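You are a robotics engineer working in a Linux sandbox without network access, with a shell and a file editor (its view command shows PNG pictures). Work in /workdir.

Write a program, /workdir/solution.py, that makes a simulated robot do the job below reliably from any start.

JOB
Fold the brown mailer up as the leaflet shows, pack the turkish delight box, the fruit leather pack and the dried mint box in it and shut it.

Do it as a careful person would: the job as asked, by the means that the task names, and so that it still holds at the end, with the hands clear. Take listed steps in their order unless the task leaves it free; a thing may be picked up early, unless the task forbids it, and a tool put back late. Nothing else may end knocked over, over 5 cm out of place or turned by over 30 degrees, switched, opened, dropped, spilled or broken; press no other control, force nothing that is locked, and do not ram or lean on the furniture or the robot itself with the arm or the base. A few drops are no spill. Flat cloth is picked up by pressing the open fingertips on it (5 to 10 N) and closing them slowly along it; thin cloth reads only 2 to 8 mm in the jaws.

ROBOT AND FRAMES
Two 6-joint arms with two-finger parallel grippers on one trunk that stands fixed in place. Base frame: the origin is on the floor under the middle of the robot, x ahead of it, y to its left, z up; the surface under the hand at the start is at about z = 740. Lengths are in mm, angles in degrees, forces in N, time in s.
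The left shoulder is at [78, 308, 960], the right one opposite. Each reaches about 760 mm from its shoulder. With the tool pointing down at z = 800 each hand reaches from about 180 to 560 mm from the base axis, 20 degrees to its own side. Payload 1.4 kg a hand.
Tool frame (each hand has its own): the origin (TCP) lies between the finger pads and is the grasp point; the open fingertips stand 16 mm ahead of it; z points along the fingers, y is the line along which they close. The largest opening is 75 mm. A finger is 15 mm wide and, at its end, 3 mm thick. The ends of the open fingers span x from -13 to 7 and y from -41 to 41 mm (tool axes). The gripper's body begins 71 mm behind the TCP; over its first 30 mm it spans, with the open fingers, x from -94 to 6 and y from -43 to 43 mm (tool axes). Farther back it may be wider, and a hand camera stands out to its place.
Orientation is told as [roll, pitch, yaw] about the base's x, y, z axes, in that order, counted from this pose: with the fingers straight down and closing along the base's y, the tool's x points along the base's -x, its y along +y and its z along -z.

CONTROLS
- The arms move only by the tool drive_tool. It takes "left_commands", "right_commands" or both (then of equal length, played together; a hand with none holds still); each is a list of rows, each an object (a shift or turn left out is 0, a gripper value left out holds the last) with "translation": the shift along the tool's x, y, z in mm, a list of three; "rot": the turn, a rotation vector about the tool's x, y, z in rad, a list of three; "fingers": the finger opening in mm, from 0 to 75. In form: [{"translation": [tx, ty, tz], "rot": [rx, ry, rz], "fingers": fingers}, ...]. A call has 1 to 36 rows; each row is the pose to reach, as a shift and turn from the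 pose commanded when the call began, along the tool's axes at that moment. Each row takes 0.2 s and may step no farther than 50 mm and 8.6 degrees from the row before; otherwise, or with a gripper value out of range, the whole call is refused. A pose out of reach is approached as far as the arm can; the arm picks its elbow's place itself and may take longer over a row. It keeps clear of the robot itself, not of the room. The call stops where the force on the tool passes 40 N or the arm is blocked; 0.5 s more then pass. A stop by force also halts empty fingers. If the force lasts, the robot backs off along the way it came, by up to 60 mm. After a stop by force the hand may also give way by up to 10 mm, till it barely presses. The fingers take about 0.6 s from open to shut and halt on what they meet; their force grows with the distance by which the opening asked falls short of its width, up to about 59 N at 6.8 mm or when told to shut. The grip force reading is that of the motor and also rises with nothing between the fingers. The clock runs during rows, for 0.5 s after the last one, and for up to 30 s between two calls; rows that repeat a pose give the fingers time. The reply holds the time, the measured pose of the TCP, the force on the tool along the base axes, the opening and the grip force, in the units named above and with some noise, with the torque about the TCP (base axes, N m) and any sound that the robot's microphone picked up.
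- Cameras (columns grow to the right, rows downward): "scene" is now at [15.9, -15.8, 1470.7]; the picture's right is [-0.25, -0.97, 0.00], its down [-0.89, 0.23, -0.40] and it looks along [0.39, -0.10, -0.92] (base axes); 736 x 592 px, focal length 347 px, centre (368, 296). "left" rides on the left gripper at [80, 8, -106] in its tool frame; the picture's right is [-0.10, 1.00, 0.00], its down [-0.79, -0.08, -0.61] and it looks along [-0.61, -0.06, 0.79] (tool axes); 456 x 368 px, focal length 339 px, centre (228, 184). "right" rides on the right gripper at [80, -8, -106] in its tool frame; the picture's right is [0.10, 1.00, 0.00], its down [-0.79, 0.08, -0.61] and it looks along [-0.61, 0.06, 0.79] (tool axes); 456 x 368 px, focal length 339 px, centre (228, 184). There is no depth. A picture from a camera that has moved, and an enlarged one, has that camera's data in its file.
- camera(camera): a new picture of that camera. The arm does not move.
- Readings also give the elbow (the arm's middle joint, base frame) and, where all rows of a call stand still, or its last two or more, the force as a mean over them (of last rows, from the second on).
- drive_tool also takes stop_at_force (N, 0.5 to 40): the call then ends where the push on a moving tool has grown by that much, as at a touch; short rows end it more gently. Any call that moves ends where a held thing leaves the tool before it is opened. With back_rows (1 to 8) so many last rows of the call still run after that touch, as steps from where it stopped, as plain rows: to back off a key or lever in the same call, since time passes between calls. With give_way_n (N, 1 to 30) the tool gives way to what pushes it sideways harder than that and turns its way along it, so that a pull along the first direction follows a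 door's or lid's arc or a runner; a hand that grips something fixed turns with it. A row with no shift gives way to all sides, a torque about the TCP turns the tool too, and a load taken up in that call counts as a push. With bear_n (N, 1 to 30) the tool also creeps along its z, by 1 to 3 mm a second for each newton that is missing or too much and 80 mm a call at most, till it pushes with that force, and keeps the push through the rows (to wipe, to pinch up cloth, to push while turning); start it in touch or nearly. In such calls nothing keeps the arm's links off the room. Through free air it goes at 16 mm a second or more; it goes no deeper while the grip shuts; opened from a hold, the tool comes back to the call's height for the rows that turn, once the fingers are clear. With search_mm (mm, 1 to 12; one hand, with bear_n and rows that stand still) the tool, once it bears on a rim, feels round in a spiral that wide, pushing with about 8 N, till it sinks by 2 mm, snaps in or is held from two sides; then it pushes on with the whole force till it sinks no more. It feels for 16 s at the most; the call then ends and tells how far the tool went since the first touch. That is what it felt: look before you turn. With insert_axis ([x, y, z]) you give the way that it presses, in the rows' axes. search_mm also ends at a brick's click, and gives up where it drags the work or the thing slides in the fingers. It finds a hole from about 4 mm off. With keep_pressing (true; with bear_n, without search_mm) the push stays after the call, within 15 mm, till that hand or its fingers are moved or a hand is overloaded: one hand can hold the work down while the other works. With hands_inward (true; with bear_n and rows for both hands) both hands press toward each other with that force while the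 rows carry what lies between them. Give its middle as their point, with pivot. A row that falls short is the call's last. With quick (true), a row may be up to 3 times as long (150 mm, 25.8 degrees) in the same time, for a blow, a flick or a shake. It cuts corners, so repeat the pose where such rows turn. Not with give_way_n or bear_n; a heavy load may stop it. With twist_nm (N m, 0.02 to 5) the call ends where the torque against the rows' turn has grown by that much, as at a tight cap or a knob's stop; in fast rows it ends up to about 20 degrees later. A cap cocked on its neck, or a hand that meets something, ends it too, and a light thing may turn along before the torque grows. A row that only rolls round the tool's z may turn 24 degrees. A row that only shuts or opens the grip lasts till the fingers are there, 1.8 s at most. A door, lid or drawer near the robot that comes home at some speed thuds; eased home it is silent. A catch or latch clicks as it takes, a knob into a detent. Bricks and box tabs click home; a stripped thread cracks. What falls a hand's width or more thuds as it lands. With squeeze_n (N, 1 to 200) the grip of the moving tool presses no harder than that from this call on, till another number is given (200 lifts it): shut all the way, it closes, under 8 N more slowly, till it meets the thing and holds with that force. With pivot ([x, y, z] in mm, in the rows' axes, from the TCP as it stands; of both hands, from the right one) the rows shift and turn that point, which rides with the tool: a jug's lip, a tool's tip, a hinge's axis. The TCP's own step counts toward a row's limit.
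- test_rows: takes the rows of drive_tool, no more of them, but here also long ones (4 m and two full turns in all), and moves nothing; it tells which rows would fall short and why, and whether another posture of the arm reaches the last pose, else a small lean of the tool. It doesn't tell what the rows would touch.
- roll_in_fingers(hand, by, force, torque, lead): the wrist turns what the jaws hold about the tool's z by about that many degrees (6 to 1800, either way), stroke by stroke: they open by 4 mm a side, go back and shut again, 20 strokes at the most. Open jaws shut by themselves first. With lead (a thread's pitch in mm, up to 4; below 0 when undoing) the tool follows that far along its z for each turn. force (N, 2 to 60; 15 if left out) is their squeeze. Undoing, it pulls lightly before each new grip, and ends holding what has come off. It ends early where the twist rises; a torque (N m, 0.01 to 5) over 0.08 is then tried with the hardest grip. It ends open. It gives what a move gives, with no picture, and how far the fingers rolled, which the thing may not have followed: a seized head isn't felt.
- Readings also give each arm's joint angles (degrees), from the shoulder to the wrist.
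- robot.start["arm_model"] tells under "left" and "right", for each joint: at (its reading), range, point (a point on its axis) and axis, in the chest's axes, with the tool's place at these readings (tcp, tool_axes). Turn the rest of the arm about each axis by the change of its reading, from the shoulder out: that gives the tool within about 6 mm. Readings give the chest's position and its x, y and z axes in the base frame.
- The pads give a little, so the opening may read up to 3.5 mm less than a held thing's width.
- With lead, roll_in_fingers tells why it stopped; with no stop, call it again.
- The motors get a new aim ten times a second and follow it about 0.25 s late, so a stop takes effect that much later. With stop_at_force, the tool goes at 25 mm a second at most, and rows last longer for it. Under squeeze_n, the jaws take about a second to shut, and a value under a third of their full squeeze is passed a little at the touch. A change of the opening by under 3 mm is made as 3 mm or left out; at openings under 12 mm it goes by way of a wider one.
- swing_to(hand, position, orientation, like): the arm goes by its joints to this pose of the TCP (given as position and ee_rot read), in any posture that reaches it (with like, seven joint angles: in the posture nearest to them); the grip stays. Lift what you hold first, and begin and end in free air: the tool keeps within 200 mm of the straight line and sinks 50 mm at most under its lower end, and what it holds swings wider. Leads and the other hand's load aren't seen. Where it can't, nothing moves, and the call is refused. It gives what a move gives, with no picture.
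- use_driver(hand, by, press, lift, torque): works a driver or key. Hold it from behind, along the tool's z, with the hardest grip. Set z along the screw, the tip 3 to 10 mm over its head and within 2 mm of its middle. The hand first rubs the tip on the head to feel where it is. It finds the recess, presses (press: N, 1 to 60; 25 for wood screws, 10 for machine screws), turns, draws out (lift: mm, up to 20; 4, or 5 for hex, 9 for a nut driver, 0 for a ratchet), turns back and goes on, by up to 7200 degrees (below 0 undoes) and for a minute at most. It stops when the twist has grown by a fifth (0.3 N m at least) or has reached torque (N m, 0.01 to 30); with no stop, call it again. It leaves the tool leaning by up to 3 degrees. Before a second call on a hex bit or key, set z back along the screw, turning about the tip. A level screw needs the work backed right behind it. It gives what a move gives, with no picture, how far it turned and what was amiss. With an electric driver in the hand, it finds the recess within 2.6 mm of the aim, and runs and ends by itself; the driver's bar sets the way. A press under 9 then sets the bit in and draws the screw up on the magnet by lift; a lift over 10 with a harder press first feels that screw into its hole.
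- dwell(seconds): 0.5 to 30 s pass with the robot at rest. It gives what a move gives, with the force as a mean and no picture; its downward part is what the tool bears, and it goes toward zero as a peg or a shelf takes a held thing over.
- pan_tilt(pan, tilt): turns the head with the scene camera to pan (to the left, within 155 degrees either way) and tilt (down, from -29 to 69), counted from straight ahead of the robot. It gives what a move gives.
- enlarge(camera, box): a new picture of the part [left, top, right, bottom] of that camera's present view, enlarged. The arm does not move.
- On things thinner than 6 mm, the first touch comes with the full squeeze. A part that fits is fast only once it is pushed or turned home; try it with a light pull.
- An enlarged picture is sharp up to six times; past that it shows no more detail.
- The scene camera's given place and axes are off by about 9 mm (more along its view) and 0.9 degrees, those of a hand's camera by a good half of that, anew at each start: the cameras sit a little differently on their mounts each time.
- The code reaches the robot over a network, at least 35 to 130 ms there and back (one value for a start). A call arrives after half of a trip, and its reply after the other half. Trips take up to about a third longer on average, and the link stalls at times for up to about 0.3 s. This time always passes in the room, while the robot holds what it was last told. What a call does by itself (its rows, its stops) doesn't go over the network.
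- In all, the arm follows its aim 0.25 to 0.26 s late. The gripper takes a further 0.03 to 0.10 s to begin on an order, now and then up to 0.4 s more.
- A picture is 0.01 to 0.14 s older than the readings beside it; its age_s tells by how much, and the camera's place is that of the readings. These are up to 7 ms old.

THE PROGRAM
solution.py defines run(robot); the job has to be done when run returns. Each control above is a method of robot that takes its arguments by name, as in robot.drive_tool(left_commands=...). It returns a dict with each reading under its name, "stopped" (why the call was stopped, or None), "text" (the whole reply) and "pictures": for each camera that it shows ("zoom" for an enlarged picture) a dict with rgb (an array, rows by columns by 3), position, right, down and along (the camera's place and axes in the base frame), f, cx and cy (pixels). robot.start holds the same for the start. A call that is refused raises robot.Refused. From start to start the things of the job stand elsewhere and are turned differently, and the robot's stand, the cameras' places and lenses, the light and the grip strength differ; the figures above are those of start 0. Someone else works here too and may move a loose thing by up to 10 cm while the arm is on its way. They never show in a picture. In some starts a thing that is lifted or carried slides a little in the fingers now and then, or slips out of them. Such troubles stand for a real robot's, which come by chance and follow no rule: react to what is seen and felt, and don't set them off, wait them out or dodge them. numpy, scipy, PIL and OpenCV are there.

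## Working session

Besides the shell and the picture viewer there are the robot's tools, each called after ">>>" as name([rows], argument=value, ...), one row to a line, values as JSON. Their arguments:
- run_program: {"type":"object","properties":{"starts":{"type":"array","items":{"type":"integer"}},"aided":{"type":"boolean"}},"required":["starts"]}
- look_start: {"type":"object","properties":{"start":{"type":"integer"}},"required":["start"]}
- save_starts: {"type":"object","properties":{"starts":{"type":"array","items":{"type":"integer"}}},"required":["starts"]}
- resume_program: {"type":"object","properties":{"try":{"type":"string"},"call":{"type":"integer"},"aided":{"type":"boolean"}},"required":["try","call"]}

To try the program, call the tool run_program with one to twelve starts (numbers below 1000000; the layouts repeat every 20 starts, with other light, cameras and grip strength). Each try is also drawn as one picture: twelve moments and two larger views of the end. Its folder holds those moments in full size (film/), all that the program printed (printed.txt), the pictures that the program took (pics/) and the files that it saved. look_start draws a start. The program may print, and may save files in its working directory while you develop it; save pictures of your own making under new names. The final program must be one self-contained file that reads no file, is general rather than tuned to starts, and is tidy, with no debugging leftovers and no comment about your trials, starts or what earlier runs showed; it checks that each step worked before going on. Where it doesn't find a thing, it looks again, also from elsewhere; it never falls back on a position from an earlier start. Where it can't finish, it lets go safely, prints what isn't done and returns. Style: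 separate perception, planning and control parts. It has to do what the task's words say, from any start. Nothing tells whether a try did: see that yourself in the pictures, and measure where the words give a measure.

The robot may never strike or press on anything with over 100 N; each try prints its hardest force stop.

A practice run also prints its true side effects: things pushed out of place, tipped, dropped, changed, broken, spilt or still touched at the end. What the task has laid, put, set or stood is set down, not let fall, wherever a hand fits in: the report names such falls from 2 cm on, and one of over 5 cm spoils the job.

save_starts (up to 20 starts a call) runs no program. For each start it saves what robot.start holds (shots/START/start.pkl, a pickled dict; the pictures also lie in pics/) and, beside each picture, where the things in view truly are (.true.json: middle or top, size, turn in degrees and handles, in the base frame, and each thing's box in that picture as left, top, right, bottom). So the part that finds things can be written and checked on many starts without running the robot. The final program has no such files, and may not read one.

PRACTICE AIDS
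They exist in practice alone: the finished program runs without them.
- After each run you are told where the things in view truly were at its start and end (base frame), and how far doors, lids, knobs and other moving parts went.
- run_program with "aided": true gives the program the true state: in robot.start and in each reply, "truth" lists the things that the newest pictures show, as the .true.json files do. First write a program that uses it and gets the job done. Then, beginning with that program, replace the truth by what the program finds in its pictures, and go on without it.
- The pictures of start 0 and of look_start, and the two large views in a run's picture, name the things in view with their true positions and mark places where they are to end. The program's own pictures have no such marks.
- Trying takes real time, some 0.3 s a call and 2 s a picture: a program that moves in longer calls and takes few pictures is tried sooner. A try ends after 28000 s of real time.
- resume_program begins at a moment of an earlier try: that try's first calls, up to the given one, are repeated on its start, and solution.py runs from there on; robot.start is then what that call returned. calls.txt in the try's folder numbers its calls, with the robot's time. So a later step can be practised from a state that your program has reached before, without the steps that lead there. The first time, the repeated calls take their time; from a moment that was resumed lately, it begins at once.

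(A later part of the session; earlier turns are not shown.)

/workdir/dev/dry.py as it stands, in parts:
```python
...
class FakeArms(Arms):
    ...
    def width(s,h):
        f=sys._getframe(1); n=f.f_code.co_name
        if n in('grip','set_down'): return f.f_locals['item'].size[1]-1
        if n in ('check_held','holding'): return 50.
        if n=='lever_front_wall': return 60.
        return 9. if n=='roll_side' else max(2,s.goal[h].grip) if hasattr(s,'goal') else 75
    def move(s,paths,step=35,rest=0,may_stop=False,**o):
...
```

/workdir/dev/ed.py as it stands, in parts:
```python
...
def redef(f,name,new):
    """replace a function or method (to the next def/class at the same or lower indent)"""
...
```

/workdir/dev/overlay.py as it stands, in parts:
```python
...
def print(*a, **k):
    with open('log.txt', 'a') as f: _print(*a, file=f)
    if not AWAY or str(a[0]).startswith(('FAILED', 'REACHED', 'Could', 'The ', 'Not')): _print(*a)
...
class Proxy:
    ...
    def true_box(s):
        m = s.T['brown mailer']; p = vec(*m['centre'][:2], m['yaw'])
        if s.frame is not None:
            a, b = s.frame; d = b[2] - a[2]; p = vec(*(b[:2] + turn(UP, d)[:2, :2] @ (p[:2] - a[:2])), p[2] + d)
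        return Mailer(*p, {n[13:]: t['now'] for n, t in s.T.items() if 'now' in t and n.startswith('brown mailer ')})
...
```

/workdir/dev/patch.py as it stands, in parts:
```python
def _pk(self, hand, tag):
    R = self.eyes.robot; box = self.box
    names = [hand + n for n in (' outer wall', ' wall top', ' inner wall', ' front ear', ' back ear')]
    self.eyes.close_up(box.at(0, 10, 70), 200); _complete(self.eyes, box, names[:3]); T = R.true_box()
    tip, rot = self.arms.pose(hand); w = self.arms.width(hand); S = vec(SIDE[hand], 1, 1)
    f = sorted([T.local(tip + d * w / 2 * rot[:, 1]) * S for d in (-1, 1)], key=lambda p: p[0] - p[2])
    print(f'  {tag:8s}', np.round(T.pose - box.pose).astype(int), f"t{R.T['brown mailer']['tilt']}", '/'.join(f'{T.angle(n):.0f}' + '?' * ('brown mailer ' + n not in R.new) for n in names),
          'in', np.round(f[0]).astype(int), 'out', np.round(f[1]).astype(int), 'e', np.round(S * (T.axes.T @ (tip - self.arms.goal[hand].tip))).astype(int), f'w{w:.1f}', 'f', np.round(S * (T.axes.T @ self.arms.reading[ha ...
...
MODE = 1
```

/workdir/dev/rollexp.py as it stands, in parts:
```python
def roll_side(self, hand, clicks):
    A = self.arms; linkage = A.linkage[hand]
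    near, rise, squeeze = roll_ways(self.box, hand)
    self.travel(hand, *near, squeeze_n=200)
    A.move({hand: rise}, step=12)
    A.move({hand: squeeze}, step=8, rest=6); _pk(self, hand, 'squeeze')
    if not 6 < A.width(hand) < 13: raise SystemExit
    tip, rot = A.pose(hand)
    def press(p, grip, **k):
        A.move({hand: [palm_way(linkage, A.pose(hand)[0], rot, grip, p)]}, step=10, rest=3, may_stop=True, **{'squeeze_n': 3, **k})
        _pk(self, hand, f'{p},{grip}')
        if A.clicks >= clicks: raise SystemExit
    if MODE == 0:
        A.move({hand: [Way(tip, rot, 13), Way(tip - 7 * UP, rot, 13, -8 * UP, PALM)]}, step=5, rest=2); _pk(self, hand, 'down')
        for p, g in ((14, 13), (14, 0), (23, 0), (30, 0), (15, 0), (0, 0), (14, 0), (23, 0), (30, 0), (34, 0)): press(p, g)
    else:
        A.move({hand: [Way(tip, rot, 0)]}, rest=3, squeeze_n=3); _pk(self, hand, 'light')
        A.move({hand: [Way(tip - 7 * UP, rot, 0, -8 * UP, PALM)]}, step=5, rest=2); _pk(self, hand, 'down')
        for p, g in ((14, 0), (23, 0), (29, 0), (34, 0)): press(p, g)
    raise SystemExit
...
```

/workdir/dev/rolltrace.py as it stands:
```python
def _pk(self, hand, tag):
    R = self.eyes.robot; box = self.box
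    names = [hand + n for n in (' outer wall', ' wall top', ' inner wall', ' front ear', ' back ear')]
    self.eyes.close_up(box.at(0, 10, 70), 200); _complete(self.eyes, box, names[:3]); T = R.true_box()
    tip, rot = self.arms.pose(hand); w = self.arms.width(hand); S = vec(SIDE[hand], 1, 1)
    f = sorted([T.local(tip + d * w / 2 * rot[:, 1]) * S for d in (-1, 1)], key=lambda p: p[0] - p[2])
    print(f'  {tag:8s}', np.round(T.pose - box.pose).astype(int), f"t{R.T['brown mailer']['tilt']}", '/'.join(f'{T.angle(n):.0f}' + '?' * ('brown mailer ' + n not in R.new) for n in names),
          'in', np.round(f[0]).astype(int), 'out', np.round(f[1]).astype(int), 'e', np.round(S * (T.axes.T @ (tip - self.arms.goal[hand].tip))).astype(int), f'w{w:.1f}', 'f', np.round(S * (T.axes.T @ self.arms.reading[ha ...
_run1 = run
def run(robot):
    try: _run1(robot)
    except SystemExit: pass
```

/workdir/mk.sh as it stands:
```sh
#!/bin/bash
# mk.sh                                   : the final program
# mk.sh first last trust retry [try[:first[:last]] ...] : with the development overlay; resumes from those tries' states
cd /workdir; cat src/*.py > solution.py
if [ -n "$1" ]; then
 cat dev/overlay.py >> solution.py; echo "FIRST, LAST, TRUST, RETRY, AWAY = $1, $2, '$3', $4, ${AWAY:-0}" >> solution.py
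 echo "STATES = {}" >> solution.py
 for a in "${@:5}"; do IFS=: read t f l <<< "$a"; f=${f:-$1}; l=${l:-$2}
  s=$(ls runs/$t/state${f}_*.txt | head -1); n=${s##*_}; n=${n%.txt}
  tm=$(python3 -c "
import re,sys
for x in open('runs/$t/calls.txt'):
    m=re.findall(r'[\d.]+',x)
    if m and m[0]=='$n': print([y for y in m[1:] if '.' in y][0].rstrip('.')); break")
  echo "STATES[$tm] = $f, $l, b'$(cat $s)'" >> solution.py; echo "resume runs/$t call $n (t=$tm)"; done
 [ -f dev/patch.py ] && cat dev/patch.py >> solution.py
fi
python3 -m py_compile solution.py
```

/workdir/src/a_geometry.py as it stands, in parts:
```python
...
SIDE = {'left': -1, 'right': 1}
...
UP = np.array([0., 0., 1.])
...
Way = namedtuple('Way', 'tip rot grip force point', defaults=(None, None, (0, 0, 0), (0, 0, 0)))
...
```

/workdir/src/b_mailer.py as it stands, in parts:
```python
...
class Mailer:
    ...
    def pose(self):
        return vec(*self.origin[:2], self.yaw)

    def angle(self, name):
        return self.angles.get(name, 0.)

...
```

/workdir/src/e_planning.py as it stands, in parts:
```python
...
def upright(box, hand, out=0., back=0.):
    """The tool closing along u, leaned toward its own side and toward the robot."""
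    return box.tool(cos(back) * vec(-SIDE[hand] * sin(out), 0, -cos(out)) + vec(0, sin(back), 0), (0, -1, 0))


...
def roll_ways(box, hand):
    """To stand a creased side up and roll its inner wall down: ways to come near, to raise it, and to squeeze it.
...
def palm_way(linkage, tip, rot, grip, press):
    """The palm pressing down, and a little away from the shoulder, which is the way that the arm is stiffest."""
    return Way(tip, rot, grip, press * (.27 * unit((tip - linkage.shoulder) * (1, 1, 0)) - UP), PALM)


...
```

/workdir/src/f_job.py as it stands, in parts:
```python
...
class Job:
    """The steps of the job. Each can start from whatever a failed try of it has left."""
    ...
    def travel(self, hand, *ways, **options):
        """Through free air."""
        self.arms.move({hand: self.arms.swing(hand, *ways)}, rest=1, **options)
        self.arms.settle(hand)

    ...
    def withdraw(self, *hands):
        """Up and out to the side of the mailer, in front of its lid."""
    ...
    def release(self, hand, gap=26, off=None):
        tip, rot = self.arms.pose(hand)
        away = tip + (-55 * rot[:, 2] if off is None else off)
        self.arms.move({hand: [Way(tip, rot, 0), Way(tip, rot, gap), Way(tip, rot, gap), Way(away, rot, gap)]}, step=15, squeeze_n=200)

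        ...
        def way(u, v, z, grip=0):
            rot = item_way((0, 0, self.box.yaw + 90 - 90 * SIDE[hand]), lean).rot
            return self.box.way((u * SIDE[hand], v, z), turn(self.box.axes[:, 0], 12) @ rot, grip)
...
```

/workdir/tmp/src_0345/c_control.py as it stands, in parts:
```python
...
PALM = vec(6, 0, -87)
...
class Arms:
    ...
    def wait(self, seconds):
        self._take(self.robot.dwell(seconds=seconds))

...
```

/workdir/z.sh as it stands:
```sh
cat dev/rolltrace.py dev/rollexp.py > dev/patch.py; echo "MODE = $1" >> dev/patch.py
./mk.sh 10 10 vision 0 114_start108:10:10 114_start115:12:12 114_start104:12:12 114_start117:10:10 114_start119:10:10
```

>>> resume_program(try="runs/114_start117", call=289, aided=true)

```text
start 117: the program ran to its end; ended at 845 s after 41 calls; force stops 0; side effects: parcel left back ear is still touched; parcel right side is still touched; parcel right inner is still touched; picture: runs/120_start117/film.png
truly, at the start (base frame, mm): brown mailer middle [463.0, -186.0, 741.0], turned -88.0 degrees; turkish delight box middle [621.0, 185.0, 751.0], turned 163.0 degrees; brown mailer inside top [467.0, -186.0, 743.0], turned -88.0 degrees; fruit leather pack middle [557.0, 38.0, 749.0], turned -66.0 degrees; dried mint box middle [380.0, 206.0, 749.0], turned 178.0 degrees; brown mailer front wall middle [375.0, -190.0, 741.0], turned to 0.0 degrees (shut 90.0, open 0.0); brown mailer left front ear middle [371.0, -75.0, 741.0], turned to -0.0 degrees (shut 90.0, open 0.0); brown mailer right front ear middle [380.0, -305.0, 741.0], turned to -0.0 degrees (shut 90.0, open 0.0); brown mailer left outer wall middle [458.0, -60.0, 741.0], turned to -0.0 degrees (shut 90.0, open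 0.0); brown mailer right outer wall middle [468.0, -312.0, 741.0], turned to -0.0 degrees (shut 90.0, open 0.0); brown mailer left wall top middle [457.0, -25.0, 741.0], turned to 0.0 degrees (shut 90.0, open 0.0); brown mailer right wall top middle [470.0, -348.0, 741.0], turned to 0.0 degrees (shut 90.0, open 0.0); brown mailer back wall middle [552.0, -183.0, 741.0], turned to -0.0 degrees (shut 90.0, open 0.0); brown mailer left inner wall middle [455.0, 11.0, 741.0], turned to 0.0 degrees (shut 90.0, open 0.0); brown mailer right inner wall middle [471.0, -383.0, 741.0], turned to 0.0 degrees (shut 90.0, open 0.0); brown mailer left back ear middle [546.0, -68.0, 741.0], turned to 0.0 degrees (shut 90.0, open 0.0)
truly, at the end (base frame, mm): brown mailer middle [363.0, 7.0, 741.0], turned -86.0 degrees; turkish delight box middle [621.0, 185.0, 751.0], turned 163.0 degrees; brown mailer inside top [367.0, 7.0, 743.0], turned -86.0 degrees; brown mailer right outer wall middle [370.0, -86.0, 774.0], turned to 90.4 degrees (shut 90.0, open 0.0); brown mailer right inner wall middle [369.0, -80.0, 778.0], turned to 119.8 degrees (shut 90.0, open 0.0); brown mailer right back ear middle [404.0, -81.0, 775.0], turned to 89.9 degrees (shut 90.0, open 0.0); brown mailer right wall top middle [370.0, -83.0, 808.0], turned to 59.8 degrees (shut 90.0, open 0.0); brown mailer right front ear middle [335.0, -86.0, 775.0], turned to 89.9 degrees (shut 90.0, open 0.0); brown mailer left front ear middle [321.0, 98.0, 775.0], turned to 80.6 degrees (shut 90.0, open 0.0); brown mailer left outer wall middle [354.0, 132.0, 742.0], turned to 0.4 degrees (shut 90.0, open 0.0); brown mailer left lid wing middle [422.0, 117.0, 861.0], turned to 0.9 degrees (shut 90.0, open 0.0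); brown mailer left wall top middle [351.0, 168.0, 742.0], turned to -0.1 degrees (shut 90.0, open 0.0); brown mailer back wall middle [422.0, 11.0, 774.0], turned to 85.1 degrees (shut 90.0, open 0.0); brown mailer right lid wing middle [437.0, -94.0, 861.0], turned to 1.1 degrees (shut 90.0, open 0.0); brown mailer front wall middle [303.0, 2.0, 774.0], turned to 83.6 degrees (shut 90.0, open 0.0); brown mailer lid middle [430.0, 11.0, 861.0], turned to 0.1 degrees (shut 90.0, open 0.0)
truly, parts that move: brown mailer front wall turns from 90 (shut) to 0 (open) degrees: 0 at the start, 0 to 87.8 on the way, 83.6 at the end; brown mailer left front ear turns from 90 (shut) to 0 (open) degrees: -0 at the start, -0 to 80.6 on the way, 80.6 at the end; brown mailer right front ear turns from 90 (shut) to 0 (open) degrees: -0 at the start, -0 to 89.9 on the way, 89.9 at the end; brown mailer left outer wall turns from 90 (shut) to 0 (open) degrees: -0 at the start, -0 to 0.5 on the way, 0.4 at the end; brown mailer right outer wall turns from 90 (shut) to 0 (open) degrees: -0 at the start, -0 to 90.4 on the way, 90.4 at the end; brown mailer left wall top turns from 90 (shut) to 0 (open) degrees: 0 at the start, -0.1 to 0 on the way, -0.1 at the end; brown mailer right wall top turns from 90 (shut) to 0 (open) degrees: 0 at the start, 0 to 59.8 on the way, 59.8 at the end; brown mailer back wall turns from 90 (shut) to 0 (open) degrees: -0 at the start, -0 to 85.1 on the way, 85.1 at the end
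10 lock the right side t=746
  [292] unhold:1473<raise_back_wall:1825 [355.3   1.4 -89.2] t0 F=86 err [ 0.2 -0.8  0.6] F-1
  [294] pin:1477<raise_back_wall:1826 [355.3   1.4 -89.2] t0 err [ 0.2 -0.9  0.6] 
  [314] lock_side:1882 [356.3   2.4 -87.2] t0 lid=0 tuck=1? row=44? err [-0.2 -0.8 -0. ] lid+1 tuck+0 row+0
  squeeze  [5 2 1] t0 90/58/122/90/90 in [88 18 28] out [96 18 28] e [ 0 -8 -6] w8.4 f [ 0  0 -1] 0
  light    [5 2 1] t0 90/58/122/90/90 in [88 17 27] out [96 17 27] e [0 0 0] w8.4 f [ 0 -1  1] 0
  down     [5 2 1] t0 90/59/121/90/90 in [90 17 24] out [98 17 24] e [ 2 -1  3] w8.4 f [ 2 -4 12] 0
  14,0     [5 2 1] t0 90/59/121/90/90 in [88 17 25] out [97 17 25] e [-2  0  1] w8.4 f [ 0 -4  9] 0
  23,0     [5 2 1] t0 90/59/120/90/90 in [90 17 24] out [98 17 24] e [ 1  0 -1] w8.4 f [ 3 -5 15] 0
  29,0     [5 2 1] t0 90/60/120/90/90 in [89 16 22] out [97 16 22] e [-1 -1 -1] w8.4 f [ 2 -9 23] 0
  34,0     [5 2 1] t0 90/60/120/90/90 in [92 15 18] out [100  15  18] e [ 3 -1 -4] w8.4 f [  4 -10  27] 0
```

```bash
cd /workdir; python3 - <<'EOF'
s=open('dev/rollexp.py').read()
s=s.replace("A.move({hand: [Way(tip, rot, 0)]}, rest=3, squeeze_n=3); _pk(self, hand, 'light')","A.move({hand: [Way(tip, rot, 13)]}, rest=2); _pk(self, hand, 'open'); A.move({hand: [Way(tip, rot, 0)]}, rest=5, squeeze_n=3); _pk(self, hand, 'light')")
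open('dev/rollexp.py','w').write(s)
EOF
bash z.sh 1 >/dev/null
```

```text
(no output)
```

>>> resume_program(try="runs/114_start117", call=289, aided=true)

```text
start 117: the program ran to its end; ended at 845 s after 41 calls; force stops 0; side effects: parcel left back ear is still touched; parcel right side is still touched; parcel right inner is still touched; parcel right roll is still touched; picture: runs/121_start117/film.png
truly, at the start (base frame, mm): brown mailer middle [463.0, -186.0, 741.0], turned -88.0 degrees; turkish delight box middle [621.0, 185.0, 751.0], turned 163.0 degrees; brown mailer inside top [467.0, -186.0, 743.0], turned -88.0 degrees; fruit leather pack middle [557.0, 38.0, 749.0], turned -66.0 degrees; dried mint box middle [380.0, 206.0, 749.0], turned 178.0 degrees; brown mailer front wall middle [375.0, -190.0, 741.0], turned to 0.0 degrees (shut 90.0, open 0.0); brown mailer left front ear middle [371.0, -75.0, 741.0], turned to -0.0 degrees (shut 90.0, open 0.0); brown mailer right front ear middle [380.0, -305.0, 741.0], turned to -0.0 degrees (shut 90.0, open 0.0); brown mailer left outer wall middle [458.0, -60.0, 741.0], turned to -0.0 degrees (shut 90.0, open 0.0); brown mailer right outer wall middle [468.0, -312.0, 741.0], turned to -0.0 degrees (shut 90.0, open 0.0); brown mailer left wall top middle [457.0, -25.0, 741.0], turned to 0.0 degrees (shut 90.0, open 0.0); brown mailer right wall top middle [470.0, -348.0, 741.0], turned to 0.0 degrees (shut 90.0, open 0.0); brown mailer back wall middle [552.0, -183.0, 741.0], turned to -0.0 degrees (shut 90.0, open 0.0); brown mailer left inner wall middle [455.0, 11.0, 741.0], turned to 0.0 degrees (shut 90.0, open 0.0); brown mailer right inner wall middle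 [471.0, -383.0, 741.0], turned to 0.0 degrees (shut 90.0, open 0.0); brown mailer left back ear middle [546.0, -68.0, 741.0], turned to 0.0 degrees (shut 90.0, open 0.0)
truly, at the end (base frame, mm): brown mailer middle [359.0, 7.0, 741.0], turned -85.0 degrees; turkish delight box middle [621.0, 185.0, 751.0], turned 163.0 degrees; brown mailer inside top [363.0, 8.0, 743.0], turned -85.0 degrees; brown mailer right outer wall middle [367.0, -86.0, 774.0], turned to 89.8 degrees (shut 90.0, open 0.0); brown mailer right inner wall middle [366.0, -79.0, 776.0], turned to 99.9 degrees (shut 90.0, open 0.0); brown mailer left back ear middle [386.0, 101.0, 775.0], turned to 87.3 degrees (shut 90.0, open 0.0); brown mailer right back ear middle [401.0, -80.0, 775.0], turned to 89.5 degrees (shut 90.0, open 0.0); brown mailer right wall top middle [366.0, -82.0, 807.0], turned to 80.4 degrees (shut 90.0, open 0.0); brown mailer right front ear middle [334.0, -85.0, 774.0], turned to 89.5 degrees (shut 90.0, open 0.0); brown mailer left front ear middle [318.0, 98.0, 774.0], turned to 80.5 degrees (shut 90.0, open 0.0); brown mailer left outer wall middle [348.0, 133.0, 742.0], turned to 0.3 degrees (shut 90.0, open 0.0); brown mailer left lid wing middle [417.0, 119.0, 861.0], turned to 0.9 degrees (shut 90.0, open 0.0); brown mailer left wall top middle [345.0, 169.0, 742.0], turned to -0.1 degrees (shut 90.0, open 0.0); brown mailer back wall middle [418.0, 12.0, 774.0], turned to 84.5 degrees (shut 90.0, open 0.0); brown mailer right lid wing middle [435.0, -93.0, 861.0], turned to 1.1 degrees (shut 90.0, open 0.0); brown mailer front wall middle [301.0, 3.0, 774.0], turned to 87.4 degrees (shut 90.0, open 0.0)
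truly, parts that move: brown mailer front wall turns from 90 (shut) to 0 (open) degrees: 0 at the start, 0 to 87.8 on the way, 87.4 at the end; brown mailer left front ear turns from 90 (shut) to 0 (open) degrees: -0 at the start, -0 to 80.6 on the way, 80.5 at the end; brown mailer right front ear turns from 90 (shut) to 0 (open) degrees: -0 at the start, -0 to 90 on the way, 89.5 at the end; brown mailer left outer wall turns from 90 (shut) to 0 (open) degrees: -0 at the start, -0 to 0.5 on the way, 0.3 at the end; brown mailer right outer wall turns from 90 (shut) to 0 (open) degrees: -0 at the start, -0 to 90.5 on the way, 89.8 at the end; brown mailer left wall top turns from 90 (shut) to 0 (open) degrees: 0 at the start, -0.1 to 0 on the way, -0.1 at the end; brown mailer right wall top turns from 90 (shut) to 0 (open) degrees: 0 at the start, 0 to 80.4 on the way, 80.4 at the end; brown mailer back wall turns from 90 (shut) to 0 (open) degrees: -0 at the start, -0 to 84.5 on the way, 84.5 at the end
10 lock the right side t=746
  [292] unhold:1473<raise_back_wall:1825 [355.3   1.4 -89.2] t0 F=86 err [ 0.2 -0.8  0.6] F-1
  [294] pin:1477<raise_back_wall:1826 [355.3   1.4 -89.2] t0 err [ 0.2 -0.9  0.6] 
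  [314] lock_side:1882 [352.3   3.4 -87.2] t0 lid=0 tuck=5? row=44? err [ 0.6 -1.5  0.4] lid+0 tuck+0 row+0
  squeeze  [4 2 2] t0 90/57/123/90/90 in [87 19 29] out [96 18 29] e [ 0 -6 -4] w8.2 f [ 0 -1 -1] 0
  open     [4 2 2] t0 90/53/122/90/90 in [84 18 31] out [96 18 31] e [-1  0  2] w11.8 f [ 1  0 -1] 0
  light    [4 2 2] t0 90/55/121/90/90 in [85 18 31] out [96 18 31] e [-1  0  2] w11.3 f [1 0 0] 0
  down     [4 2 2] t0 90/57/120/90/90 in [86 17 22] out [97 17 22] e [ 0 -1  0] w11.1 f [ 0 -1  9] 0
  14,0     [4 2 2] t0 90/61/119/90/90 in [88 18 22] out [97 18 22] e [1 1 0] w9.0 f [ 1 -2 10] 0
  23,0     [4 2 2] t0 90/62/118/90/90 in [88 17 21] out [97 17 21] e [-1 -1 -1] w9.0 f [ 0 -5 18] 0
    329 heard: click, click
  29,0     [4 2 2] t0 90/80/100/90/90 in [89 18 19] out [98 18 19] e [ 2  1 -2] w9.4 f [ 1 -5 24] 2
```

>>> resume_program(try="runs/114_start119", call=302, aided=true)

```text
start 119: the program ran to its end; ended at 837 s after 46 calls; force stops 1, the hardest at 40 N; side effects: parcel left back ear is still touched; parcel right side is still touched; parcel right inner is still touched; parcel right roll is still touched; picture: runs/122_start119/film.png
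truly, at the start (base frame, mm): brown mailer middle [280.0, -77.0, 741.0], turned -86.0 degrees; turkish delight box middle [512.0, 194.0, 751.0], turned 132.0 degrees; brown mailer inside top [284.0, -76.0, 743.0], turned -86.0 degrees; fruit leather pack middle [415.0, 312.0, 749.0], turned -57.0 degrees; dried mint box middle [253.0, 246.0, 749.0], turned 36.0 degrees; brown mailer front wall middle [191.0, -82.0, 741.0], turned to 0.0 degrees (shut 90.0, open 0.0); brown mailer left outer wall middle [272.0, 49.0, 741.0], turned to -0.0 degrees (shut 90.0, open 0.0); brown mailer back wall middle [369.0, -71.0, 741.0], turned to -0.0 degrees (shut 90.0, open 0.0); brown mailer left front ear middle [185.0, 32.0, 741.0], turned to -0.0 degrees (shut 90.0, open 0.0); brown mailer left inner wall middle [267.0, 120.0, 741.0], turned to 0.0 degrees (shut 90.0, open 0.0); brown mailer left back ear middle [360.0, 44.0, 741.0], turned to 0.0 degrees (shut 90.0, open 0.0); brown mailer left wall top middle [269.0, 85.0, 741.0], turned to 0.0 degrees (shut 90.0, open 0.0); brown mailer right outer wall middle [288.0, -202.0, 741.0], turned to -0.0 degrees (shut 90.0, open 0.0); brown mailer right front ear middle [200.0, -197.0, 741.0], turned to -0.0 degrees (shut 90.0, open 0.0); brown mailer right back ear middle [375.0, -185.0, 741.0], turned to 0.0 degrees (shut 90.0, open 0.0); brown mailer lid middle [456.0, -65.0, 741.0], turned to -0.0 degrees (shut 90.0, open 0.0)
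truly, at the end (base frame, mm): brown mailer middle [375.0, -1.0, 741.0], turned -86.0 degrees; turkish delight box middle [339.0, 492.0, 751.0], turned 122.0 degrees; brown mailer inside top [379.0, -1.0, 743.0], turned -86.0 degrees; fruit leather pack middle [490.0, 396.0, 758.0], turned -88.0 degrees; dried mint box middle [446.0, 469.0, 749.0], turned -87.0 degrees; brown mailer right outer wall middle [381.0, -94.0, 774.0], turned to 89.9 degrees (shut 90.0, open 0.0); brown mailer left back ear middle [403.0, 91.0, 775.0], turned to 89.0 degrees (shut 90.0, open 0.0); brown mailer right wall top middle [380.0, -91.0, 808.0], turned to 71.0 degrees (shut 90.0, open 0.0); brown mailer right front ear middle [345.0, -93.0, 776.0], turned to 89.5 degrees (shut 90.0, open 0.0); brown mailer left front ear middle [331.0, 95.0, 776.0], turned to 70.2 degrees (shut 90.0, open 0.0); brown mailer left outer wall middle [367.0, 125.0, 742.0], turned to 0.1 degrees (shut 90.0, open 0.0); brown mailer left lid wing middle [435.0, 109.0, 861.0], turned to 1.1 degrees (shut 90.0, open 0.0); brown mailer left wall top middle [365.0, 160.0, 742.0], turned to 0.1 degrees (shut 90.0, open 0.0); brown mailer back wall middle [434.0, 3.0, 774.0], turned to 84.9 degrees (shut 90.0, open 0.0); brown mailer right lid wing middle [448.0, -103.0, 861.0], turned to 1.3 degrees (shut 90.0, open 0.0); brown mailer front wall middle [314.0, -5.0, 773.0], turned to 82.4 degrees (shut 90.0, open 0.0)
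truly, parts that move: brown mailer front wall turns from 90 (shut) to 0 (open) degrees: 0 at the start, 0 to 143 on the way, 82.4 at the end; brown mailer left outer wall turns from 90 (shut) to 0 (open) degrees: -0 at the start, -0 to 1.4 on the way, 0.1 at the end; brown mailer back wall turns from 90 (shut) to 0 (open) degrees: -0 at the start, -13.7 to 84.9 on the way, 84.9 at the end; brown mailer left front ear turns from 90 (shut) to 0 (open) degrees: -0 at the start, -13.7 to 138.6 on the way, 70.2 at the end; brown mailer left inner wall turns from 90 (shut) to 0 (open) degrees: 0 at the start, 0 to 0 on the way, 0 at the end; brown mailer left back ear turns from 90 (shut) to 0 (open) degrees: 0 at the start, 0 to 122.9 on the way, 89 at the end; brown mailer left wall top turns from 90 (shut) to 0 (open) degrees: 0 at the start, 0 to 0.2 on the way, 0.1 at the end; brown mailer right outer wall turns from 90 (shut) to 0 (open) degrees: -0 at the start, -0 to 90.5 on the way, 89.9 at the end
10 lock the right side t=734
  [305] unhold:1473<raise_back_wall:1825 [317.9 -45.6 -92.1] t0 F=85 lfe=70 err [-1.3  1.1 -0.8] F-1
  [307] pin:1477<raise_back_wall:1826 [317.9 -45.6 -92.1] t0 lfe=70 err [-1.3  1.  -0.9] 
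  [322] tow:1494<raise_back_wall:1840 [347.5 -19.2 -87.1] t0 lfe=70 err [-0.5  3.3 -0.7] 
  [324] tow:1494<raise_back_wall:1840 [364.2  -4.9 -88.1] t0 lfe=70 err [-0.1  3.5 -0.3] 
  [330] lock_side:1882 [371.1   2.2 -88.1] t0 lid=-0 tuck=-0? lfe=70 row=44? err [-0.4  0.7 -0. ] lid+2 tuck+0 row+0
  squeeze  [3 0 2] t0 90/56/123/90/90 in [89 17 26] out [97 17 26] e [ 2 -9 -7] w8.2 f [ 0 -1 -1] 0
  open     [ 3 -1  2] t0 90/54/122/90/90 in [86 18 27] out [98 18 28] e [0 1 1] w11.7 f [2 0 1] 0
  light    [ 3 -1  2] t0 90/55/121/90/90 in [87 18 27] out [98 18 28] e [0 1 1] w11.4 f [ 1 -1  2] 0
  down     [ 3 -1  2] t0 90/60/120/90/90 in [89 16 20] out [97 16 20] e [ 1 -1  0] w8.3 f [ 4 -3 12] 0
  14,0     [ 3 -1  2] t0 90/60/119/90/90 in [89 17 19] out [98 17 20] e [1 1 0] w9.0 f [ 0 -3 12] 0
  23,0     [ 3 -1  2] t0 90/61/118/90/90 in [89 17 18] out [98 16 19] e [ 0  0 -1] w9.0 f [ 0 -6 21] 0
  29,0     [ 3 -1  3] t0 90/67/113/90/90 in [90 14 16] out [99 14 16] e [ 1 -1 -2] w9.2 f [ 1 -9 28] 0
  34,0     [ 3 -1  3] t0 90/71/109/90/90 in [91 13 13] out [100  12  14] e [ 0 -1 -3] w9.4 f [ 1 -9 32] 0
```

>>> resume_program(try="runs/114_start104", call=358, aided=true)

```text
start 104: the program ran to its end; ended at 973 s after 21 calls; force stops 0; side effects: parcel front is still touched; parcel left side is still touched; parcel left inner is still touched; parcel left roll is still touched; picture: runs/123_start104/film.png
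truly, at the start (base frame, mm): brown mailer middle [312.0, -175.0, 741.0], turned -127.0 degrees; turkish delight box middle [341.0, 176.0, 751.0], turned -136.0 degrees; brown mailer inside top [315.0, -178.0, 743.0], turned -127.0 degrees; fruit leather pack middle [511.0, 46.0, 749.0], turned -30.0 degrees; dried mint box middle [500.0, 186.0, 749.0], turned -21.0 degrees; brown mailer front wall middle [241.0, -122.0, 741.0], turned to 0.0 degrees (shut 90.0, open 0.0); brown mailer back wall middle [383.0, -230.0, 741.0], turned to -0.0 degrees (shut 90.0, open 0.0); brown mailer right outer wall middle [235.0, -276.0, 741.0], turned to -0.0 degrees (shut 90.0, open 0.0); brown mailer right front ear middle [172.0, -214.0, 741.0], turned to -0.0 degrees (shut 90.0, open 0.0); brown mailer left outer wall middle [388.0, -75.0, 741.0], turned to -0.0 degrees (shut 90.0, open 0.0); brown mailer left front ear middle [312.0, -31.0, 741.0], turned to -0.0 degrees (shut 90.0, open 0.0); brown mailer right back ear middle [312.0, -320.0, 741.0], turned to 0.0 degrees (shut 90.0, open 0.0); brown mailer right wall top middle [214.0, -304.0, 741.0], turned to 0.0 degrees (shut 90.0, open 0.0); brown mailer left back ear middle [451.0, -137.0, 741.0], turned to 0.0 degrees (shut 90.0, open 0.0); brown mailer left wall top middle [410.0, -47.0, 741.0], turned to 0.0 degrees (shut 90.0, open 0.0); brown mailer right inner wall middle [192.0, -332.0, 741.0], turned to 0.0 degrees (shut 90.0, open 0.0)
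truly, at the end (base frame, mm): brown mailer middle [367.0, -6.0, 741.0], turned -91.0 degrees; turkish delight box middle [463.0, 417.0, 751.0], turned 120.0 degrees; brown mailer inside top [371.0, -7.0, 743.0], turned -91.0 degrees; dried mint box middle [356.0, 492.0, 749.0], turned -60.0 degrees; brown mailer left outer wall middle [369.0, 87.0, 774.0], turned to 89.7 degrees (shut 90.0, open 0.0); brown mailer front wall middle [311.0, -5.0, 774.0], turned to 90.4 degrees (shut 90.0, open 0.0); brown mailer right wall top middle [365.0, -97.0, 807.0], turned to 81.0 degrees (shut 90.0, open 0.0); brown mailer right inner wall middle [365.0, -93.0, 776.0], turned to 98.3 degrees (shut 90.0, open 0.0); brown mailer right outer wall middle [365.0, -100.0, 774.0], turned to 89.6 degrees (shut 90.0, open 0.0); brown mailer back wall middle [424.0, -8.0, 774.0], turned to 89.1 degrees (shut 90.0, open 0.0); brown mailer left lid wing middle [428.0, 98.0, 862.0], turned to 1.2 degrees (shut 90.0, open 0.0); brown mailer lid middle [427.0, -8.0, 861.0], turned to -1.4 degrees (shut 90.0, open 0.0); brown mailer right lid wing middle [424.0, -114.0, 862.0], turned to 1.2 degrees (shut 90.0, open 0.0); brown mailer tuck flap middle [430.0, -8.0, 945.0], turned to -0.4 degrees (shut 90.0, open 0.0)
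truly, parts that move: brown mailer front wall turns from 90 (shut) to 0 (open) degrees: 0 at the start, 0 to 143.7 on the way, 90.4 at the end; brown mailer back wall turns from 90 (shut) to 0 (open) degrees: -0 at the start, -11.2 to 89.1 on the way, 89.1 at the end; brown mailer right outer wall turns from 90 (shut) to 0 (open) degrees: -0 at the start, -0 to 90.5 on the way, 89.6 at the end; brown mailer right front ear turns from 90 (shut) to 0 (open) degrees: -0 at the start, -15.2 to 138 on the way, 89.5 at the end; brown mailer left outer wall turns from 90 (shut) to 0 (open) degrees: -0 at the start, -7.5 to 90.4 on the way, 89.7 at the end; brown mailer left front ear turns from 90 (shut) to 0 (open) degrees: -0 at the start, -15.2 to 138.1 on the way, 89.5 at the end; brown mailer right back ear turns from 90 (shut) to 0 (open) degrees: 0 at the start, 0 to 123.1 on the way, 89.5 at the end; brown mailer right wall top turns from 90 (shut) to 0 (open) degrees: 0 at the start, -0.1 to 82.1 on the way, 81 at the end
12 lock the left side t=945
  [361] lock_side:1882 [364.8  -8.9 -90.7] t0 lid=-2 tuck=3? low=46? liw=39 rwt=81 riw=98 err [ 0.2  1.5 -0.2] lid-1 tuck+0 low+0
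  squeeze  [ 3 -2 -1] t1 90/57/122/90/90 in [85 17 28] out [93 17 28] e [ -3 -11  -5] w8.4 f [-2 -2 -4] 0
  open     [ 2 -1  0] t1 90/53/123/90/90 in [81 19 30] out [92 19 30] e [-1 -1  2] w11.4 f [ 0  2 -1] 0
  light    [ 2 -1  0] t1 90/54/122/90/90 in [81 18 30] out [92 19 30] e [-1 -1  2] w11.1 f [0 2 0] 0
  down     [ 2 -1  0] t0 90/61/119/90/90 in [84 18 24] out [92 18 24] e [ 1 -2  2] w8.4 f [ 1 -1 12] 0
  14,0     [ 2 -1  0] t0 90/61/119/90/90 in [83 18 25] out [92 18 25] e [-1  0  1] w9.0 f [2 0 9] 0
  23,0     [ 2 -1  0] t0 90/63/117/90/90 in [83 17 23] out [92 18 23] e [ 0 -1 -1] w9.0 f [ 1 -2 13] 0
  29,0     [ 2 -1  0] t0 90/76/104/90/90 in [84 17 21] out [93 17 21] e [ 1  0 -3] w9.3 f [ 2 -4 20] 0
    378 heard: click, click
  34,0     [ 2 -1  0] t0 90/82/98/90/90 in [85 16 17] out [94 16 17] e [ 1 -1 -3] w9.3 f [ 1 -5 27] 2
```

```bash
cd /workdir; cat > dev/rollexp.py <<'EOF'
def roll_side(self, hand, clicks):
    A = self.arms; linkage = A.linkage[hand]
    near, rise, squeeze = roll_ways(self.box, hand)
    self.travel(hand, *near, squeeze_n=200)
    A.move({hand: rise}, step=12)
    A.move({hand: squeeze}, step=8, rest=6); _pk(self, hand, 'squeeze')
    if not 6 < A.width(hand) < 13: raise SystemExit
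    tip, rot = A.pose(hand)
    def press(p, grip, **k):
        A.move({hand: [palm_way(linkage, A.pose(hand)[0], rot, grip, p)]}, step=10, rest=3, may_stop=True, **{'squeeze_n': 3, **k})
        _pk(self, hand, f'{p},{grip}'); print('      F', self.eyes.robot.true_box().angle('front wall'))
        if A.clicks >= clicks: raise SystemExit
    for cycle in range(2):
        tip = A.pose(hand)[0]
        A.move({hand: [Way(tip, rot, 0), Way(tip, rot, 13)]}, rest=2); A.move({hand: [Way(tip, rot, 0)]}, rest=12, squeeze_n=3); _pk(self, hand, 'light')
        A.move({hand: [Way(tip - 7 * UP, rot, 0, -8 * UP, PALM)]}, step=5, rest=2)
        for p in (20, 29, 34): press(p, 0)
        for p in (34, 36, 38):
            for k in range(2):
                A.wait(6); _pk(self, hand, 'dwell')
                if A.clicks >= clicks: raise SystemExit
            press(p + 2, 0)
        press(0, 0)
    raise SystemExit
Job.roll_side = roll_side
EOF
bash z.sh 1 >/dev/null
```

```text
(no output)
```

>>> resume_program(try="runs/114_start119", call=302, aided=true)

```text
start 119: the program ran to its end; ended at 839 s after 44 calls; force stops 0; side effects: parcel left back ear is still touched; parcel right side is still touched; parcel right inner is still touched; parcel right roll is still touched; picture: runs/124_start119/film.png
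truly, at the start (base frame, mm): brown mailer middle [280.0, -77.0, 741.0], turned -86.0 degrees; turkish delight box middle [512.0, 194.0, 751.0], turned 132.0 degrees; brown mailer inside top [284.0, -76.0, 743.0], turned -86.0 degrees; fruit leather pack middle [415.0, 312.0, 749.0], turned -57.0 degrees; dried mint box middle [253.0, 246.0, 749.0], turned 36.0 degrees; brown mailer front wall middle [191.0, -82.0, 741.0], turned to 0.0 degrees (shut 90.0, open 0.0); brown mailer left outer wall middle [272.0, 49.0, 741.0], turned to -0.0 degrees (shut 90.0, open 0.0); brown mailer back wall middle [369.0, -71.0, 741.0], turned to -0.0 degrees (shut 90.0, open 0.0); brown mailer left front ear middle [185.0, 32.0, 741.0], turned to -0.0 degrees (shut 90.0, open 0.0); brown mailer left inner wall middle [267.0, 120.0, 741.0], turned to 0.0 degrees (shut 90.0, open 0.0); brown mailer left back ear middle [360.0, 44.0, 741.0], turned to 0.0 degrees (shut 90.0, open 0.0); brown mailer left wall top middle [269.0, 85.0, 741.0], turned to 0.0 degrees (shut 90.0, open 0.0); brown mailer right outer wall middle [288.0, -202.0, 741.0], turned to -0.0 degrees (shut 90.0, open 0.0); brown mailer right front ear middle [200.0, -197.0, 741.0], turned to -0.0 degrees (shut 90.0, open 0.0); brown mailer right back ear middle [375.0, -185.0, 741.0], turned to 0.0 degrees (shut 90.0, open 0.0); brown mailer lid middle [456.0, -65.0, 741.0], turned to -0.0 degrees (shut 90.0, open 0.0)
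truly, at the end (base frame, mm): brown mailer middle [372.0, 2.0, 741.0], turned -86.0 degrees; brown mailer inside top [376.0, 2.0, 743.0], turned -86.0 degrees; brown mailer right outer wall middle [379.0, -92.0, 774.0], turned to 89.7 degrees (shut 90.0, open 0.0); brown mailer right inner wall middle [378.0, -85.0, 776.0], turned to 99.8 degrees (shut 90.0, open 0.0); brown mailer right back ear middle [413.0, -86.0, 775.0], turned to 89.5 degrees (shut 90.0, open 0.0); brown mailer right wall top middle [378.0, -88.0, 807.0], turned to 80.6 degrees (shut 90.0, open 0.0); brown mailer right front ear middle [345.0, -91.0, 774.0], turned to 89.5 degrees (shut 90.0, open 0.0); brown mailer left front ear middle [330.0, 97.0, 774.0], turned to 70.2 degrees (shut 90.0, open 0.0); brown mailer left outer wall middle [363.0, 127.0, 742.0], turned to 0.0 degrees (shut 90.0, open 0.0); brown mailer left wall top middle [361.0, 163.0, 742.0], turned to 0.1 degrees (shut 90.0, open 0.0); brown mailer left lid wing middle [433.0, 112.0, 861.0], turned to 1.1 degrees (shut 90.0, open 0.0); brown mailer back wall middle [432.0, 6.0, 774.0], turned to 84.3 degrees (shut 90.0, open 0.0); brown mailer right lid wing middle [448.0, -99.0, 861.0], turned to 1.3 degrees (shut 90.0, open 0.0); brown mailer front wall middle [313.0, -3.0, 774.0], turned to 85.9 degrees (shut 90.0, open 0.0); brown mailer left inner wall middle [358.0, 198.0, 742.0], turned to -0.0 degrees (shut 90.0, open 0.0); brown mailer lid middle [441.0, 6.0, 861.0], turned to -0.3 degrees (shut 90.0, open 0.0)
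truly, parts that move: brown mailer front wall turns from 90 (shut) to 0 (open) degrees: 0 at the start, 0 to 85.9 on the way, 85.9 at the end; brown mailer left outer wall turns from 90 (shut) to 0 (open) degrees: -0 at the start, -0 to 0.8 on the way, 0 at the end; brown mailer back wall turns from 90 (shut) to 0 (open) degrees: -0 at the start, -0 to 84.3 on the way, 84.3 at the end; brown mailer left front ear turns from 90 (shut) to 0 (open) degrees: -0 at the start, -0 to 70.2 on the way, 70.2 at the end; brown mailer left inner wall turns from 90 (shut) to 0 (open) degrees: 0 at the start, 0 to 0 on the way, -0 at the end; brown mailer left back ear turns from 90 (shut) to 0 (open) degrees: 0 at the start, 0 to 90.1 on the way, 88.2 at the end; brown mailer left wall top turns from 90 (shut) to 0 (open) degrees: 0 at the start, 0 to 0.1 on the way, 0.1 at the end; brown mailer right outer wall turns from 90 (shut) to 0 (open) degrees: -0 at the start, -0 to 90.5 on the way, 89.7 at the end
10 lock the right side t=734
  [305] unhold:1473<raise_back_wall:1825 [317.9 -45.6 -92.1] t0 F=84 lfe=70 err [-1.1  1.3 -0.8] F-1
  [307] pin:1477<raise_back_wall:1826 [317.9 -45.6 -92.1] t0 lfe=70 err [-1.1  1.2 -0.8] 
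  [322] tow:1494<raise_back_wall:1840 [346.4 -18.2 -87.1] t0 lfe=70 err [-0.7  3.1 -0.5] 
  [324] tow:1494<raise_back_wall:1840 [364.2  -2.9 -88.1] t0 lfe=70 err [-0.1  3.3 -0.5] 
  [330] lock_side:1882 [369.1   3.2 -87.1] t0 lid=-0 tuck=0? lfe=70 row=45? err [-0.7  0.9 -0.2] lid+1 tuck+0 row+0
  squeeze  [4 1 2] t0 90/56/123/90/90 in [89 15 27] out [97 15 27] e [ 1 -9 -6] w8.2 f [-1 -1 -1] 0
  light    [3 0 2] t0 90/56/121/90/90 in [86 16 28] out [98 16 28] e [0 0 1] w11.1 f [0 1 0] 0
  20,0     [3 0 2] t0 90/62/118/90/90 in [89 14 19] out [98 14 19] e [ 0  0 -1] w9.0 f [ 0 -1 17] 0
      F 82.0
  29,0     [3 1 2] t0 90/68/112/90/90 in [91 14 18] out [100  14  18] e [ 1  0 -1] w9.2 f [ 2 -6 26] 0
      F 82.2
  34,0     [3 1 2] t0 90/72/108/90/90 in [92 12 13] out [101  12  14] e [ 1 -2 -4] w9.2 f [ 1 -8 30] 0
      F 82.4
    345 heard: click, click
  dwell    [3 1 2] t0 90/81/100/90/90 in [91 13 13] out [101  12  13] e [ 1 -2 -5] w9.4 f [ 2 -6 29] 2
```

```bash
cd /workdir; cat > /tmp/e.py <<'EOF'
exec(open('dev/ed.py').read())
redef('j','roll_side','''    def press_home(self, hand, tip, rot, clicks):
        """Press a rolled side down ever harder with the palm. The fingers, lightly shut, keep its tabs over their slots."""
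        linkage = self.arms.linkage[hand]
        self.arms.move({hand: [Way(tip, rot, 13)]}, step=8, rest=2)
        self.arms.move({hand: [Way(tip, rot, 0)]}, rest=6, squeeze_n=4)
        self.arms.move({hand: [Way(tip - 7 * UP, rot, 0, -8 * UP, PALM)]}, step=5, rest=2)
        for press, seconds in ((20, .5), (28, 2), (33, 6), (35, 10), (37, 10), (40, 10)):
            self.arms.move({hand: [palm_way(linkage, self.arms.pose(hand)[0], rot, 0, press)]}, step=10, rest=2, may_stop=True)
            self.arms.wait(seconds)
            if self.arms.clicks >= clicks:
                break
        self.arms.move({hand: [palm_way(linkage, *self.arms.pose(hand), 0, 0)]}, step=30, may_stop=True)

    def roll_side(self, hand, clicks):
        """Roll a creased side over the ears, and press it home until so many clicks have been heard in all."""
        near, rise, squeeze = roll_ways(self.box, hand)
        self.travel(hand, *near, squeeze_n=200)
        self.arms.move({hand: rise}, step=12)
        self.arms.move({hand: squeeze}, step=8, rest=8)
        tip, rot = self.arms.pose(hand)
        for _ in range(3):
            if 6 < self.arms.width(hand) < 13 and self.arms.clicks < clicks:
                self.press_home(hand, tip, rot, clicks)
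        self.release(hand, max(24, self.arms.width(hand) + 14), 55 * UP)
        self.arms.move({hand: [self.box.way((SIDE[hand] * 100, 0, 115), upright(self.box, hand, 15, 25))]})
        self.withdraw(hand)
''')
EOF
python3 /tmp/e.py; cat dev/ed.py | head -30; grep -n "def press_home" -B2 -A30 src/f_job.py | head -5
cat > dev/rollexp.py <<'EOF'
_ph = Job.press_home; _n = [0]
def press_home(self, hand, tip, rot, clicks):
    A = self.arms; linkage = A.linkage[hand]
    _pk(self, hand, 'begin')
    if not _n[0] and MODE:
        A.move({hand: [Way(tip, rot, 15), Way(tip - 7 * UP, rot, 15, -8 * UP, PALM)]}, step=5, rest=2)
        for p, g in ((22, 15), (22, 0), (33, 0)):
            A.move({hand: [palm_way(linkage, A.pose(hand)[0], rot, g, p)]}, step=10, rest=8, may_stop=True, squeeze_n=3); _pk(self, hand, f'{p},{g}')
        A.wait(10); _pk(self, hand, 'dwell')
        A.move({hand: [palm_way(linkage, *A.pose(hand), 0, 0)]}, step=30, may_stop=True)
    else:
        w = A.wait
        def wait(s): w(s); _pk(self, hand, 'wait')
        A.wait = wait; _ph(self, hand, tip, rot, clicks); A.wait = w
    _n[0] += 1; _pk(self, hand, 'end')
Job.press_home = press_home
EOF
bash z.sh 1 >/dev/null
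```

```text
def sub(f,a,b):
    f={'e':'src/e_planning.py','j':'src/f_job.py','c':'src/c_control.py','d':'src/d_perception.py','b':'src/b_mailer.py','a':'src/a_geometry.py','o':'dev/overlay.py'}.get(f,f); f='/workdir/'+f
    s=open(f).read(); assert s.count(a)==1,(f,a,s.count(a)); open(f,'w').write(s.replace(a,b))
def redef(f,name,new):
    """replace a function or method (to the next def/class at the same or lower indent)"""
    import re
    f='/workdir/'+{'e':'src/e_planning.py','j':'src/f_job.py','c':'src/c_control.py','d':'src/d_perception.py','b':'src/b_mailer.py','a':'src/a_geometry.py'}[f]
    L=open(f).read().split('\n'); ind=len(new)-len(new.lstrip(' ')) if new else None
    I=[i for i,l in enumerate(L) if re.match(r' *def '+name+r'\(',l) and (ind is None or len(l)-len(l.lstrip())==ind)]; assert len(I)==1,(name,I)
    i=I[0]; ind=len(L[i])-len(L[i].lstrip()); k=i+1
    while k<len(L) and (not L[k].strip() or len(L[k])-len(L[k].lstrip())>ind): k+=1
    if new:
        while not L[k-1].strip(): k-=1
    L[i:k]=new.rstrip('\n').split('\n') if new else []; open(f,'w').write('\n'.join(L))
546-        self.carry(grasp, {'back wall': 86}, 6, count=3)
547-
548:    def press_home(self, hand, tip, rot, clicks):
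549-        """Press a rolled side down ever harder with the palm. The fingers, lightly shut, keep its tabs over their slots."""
550-        linkage = self.arms.linkage[hand]
```

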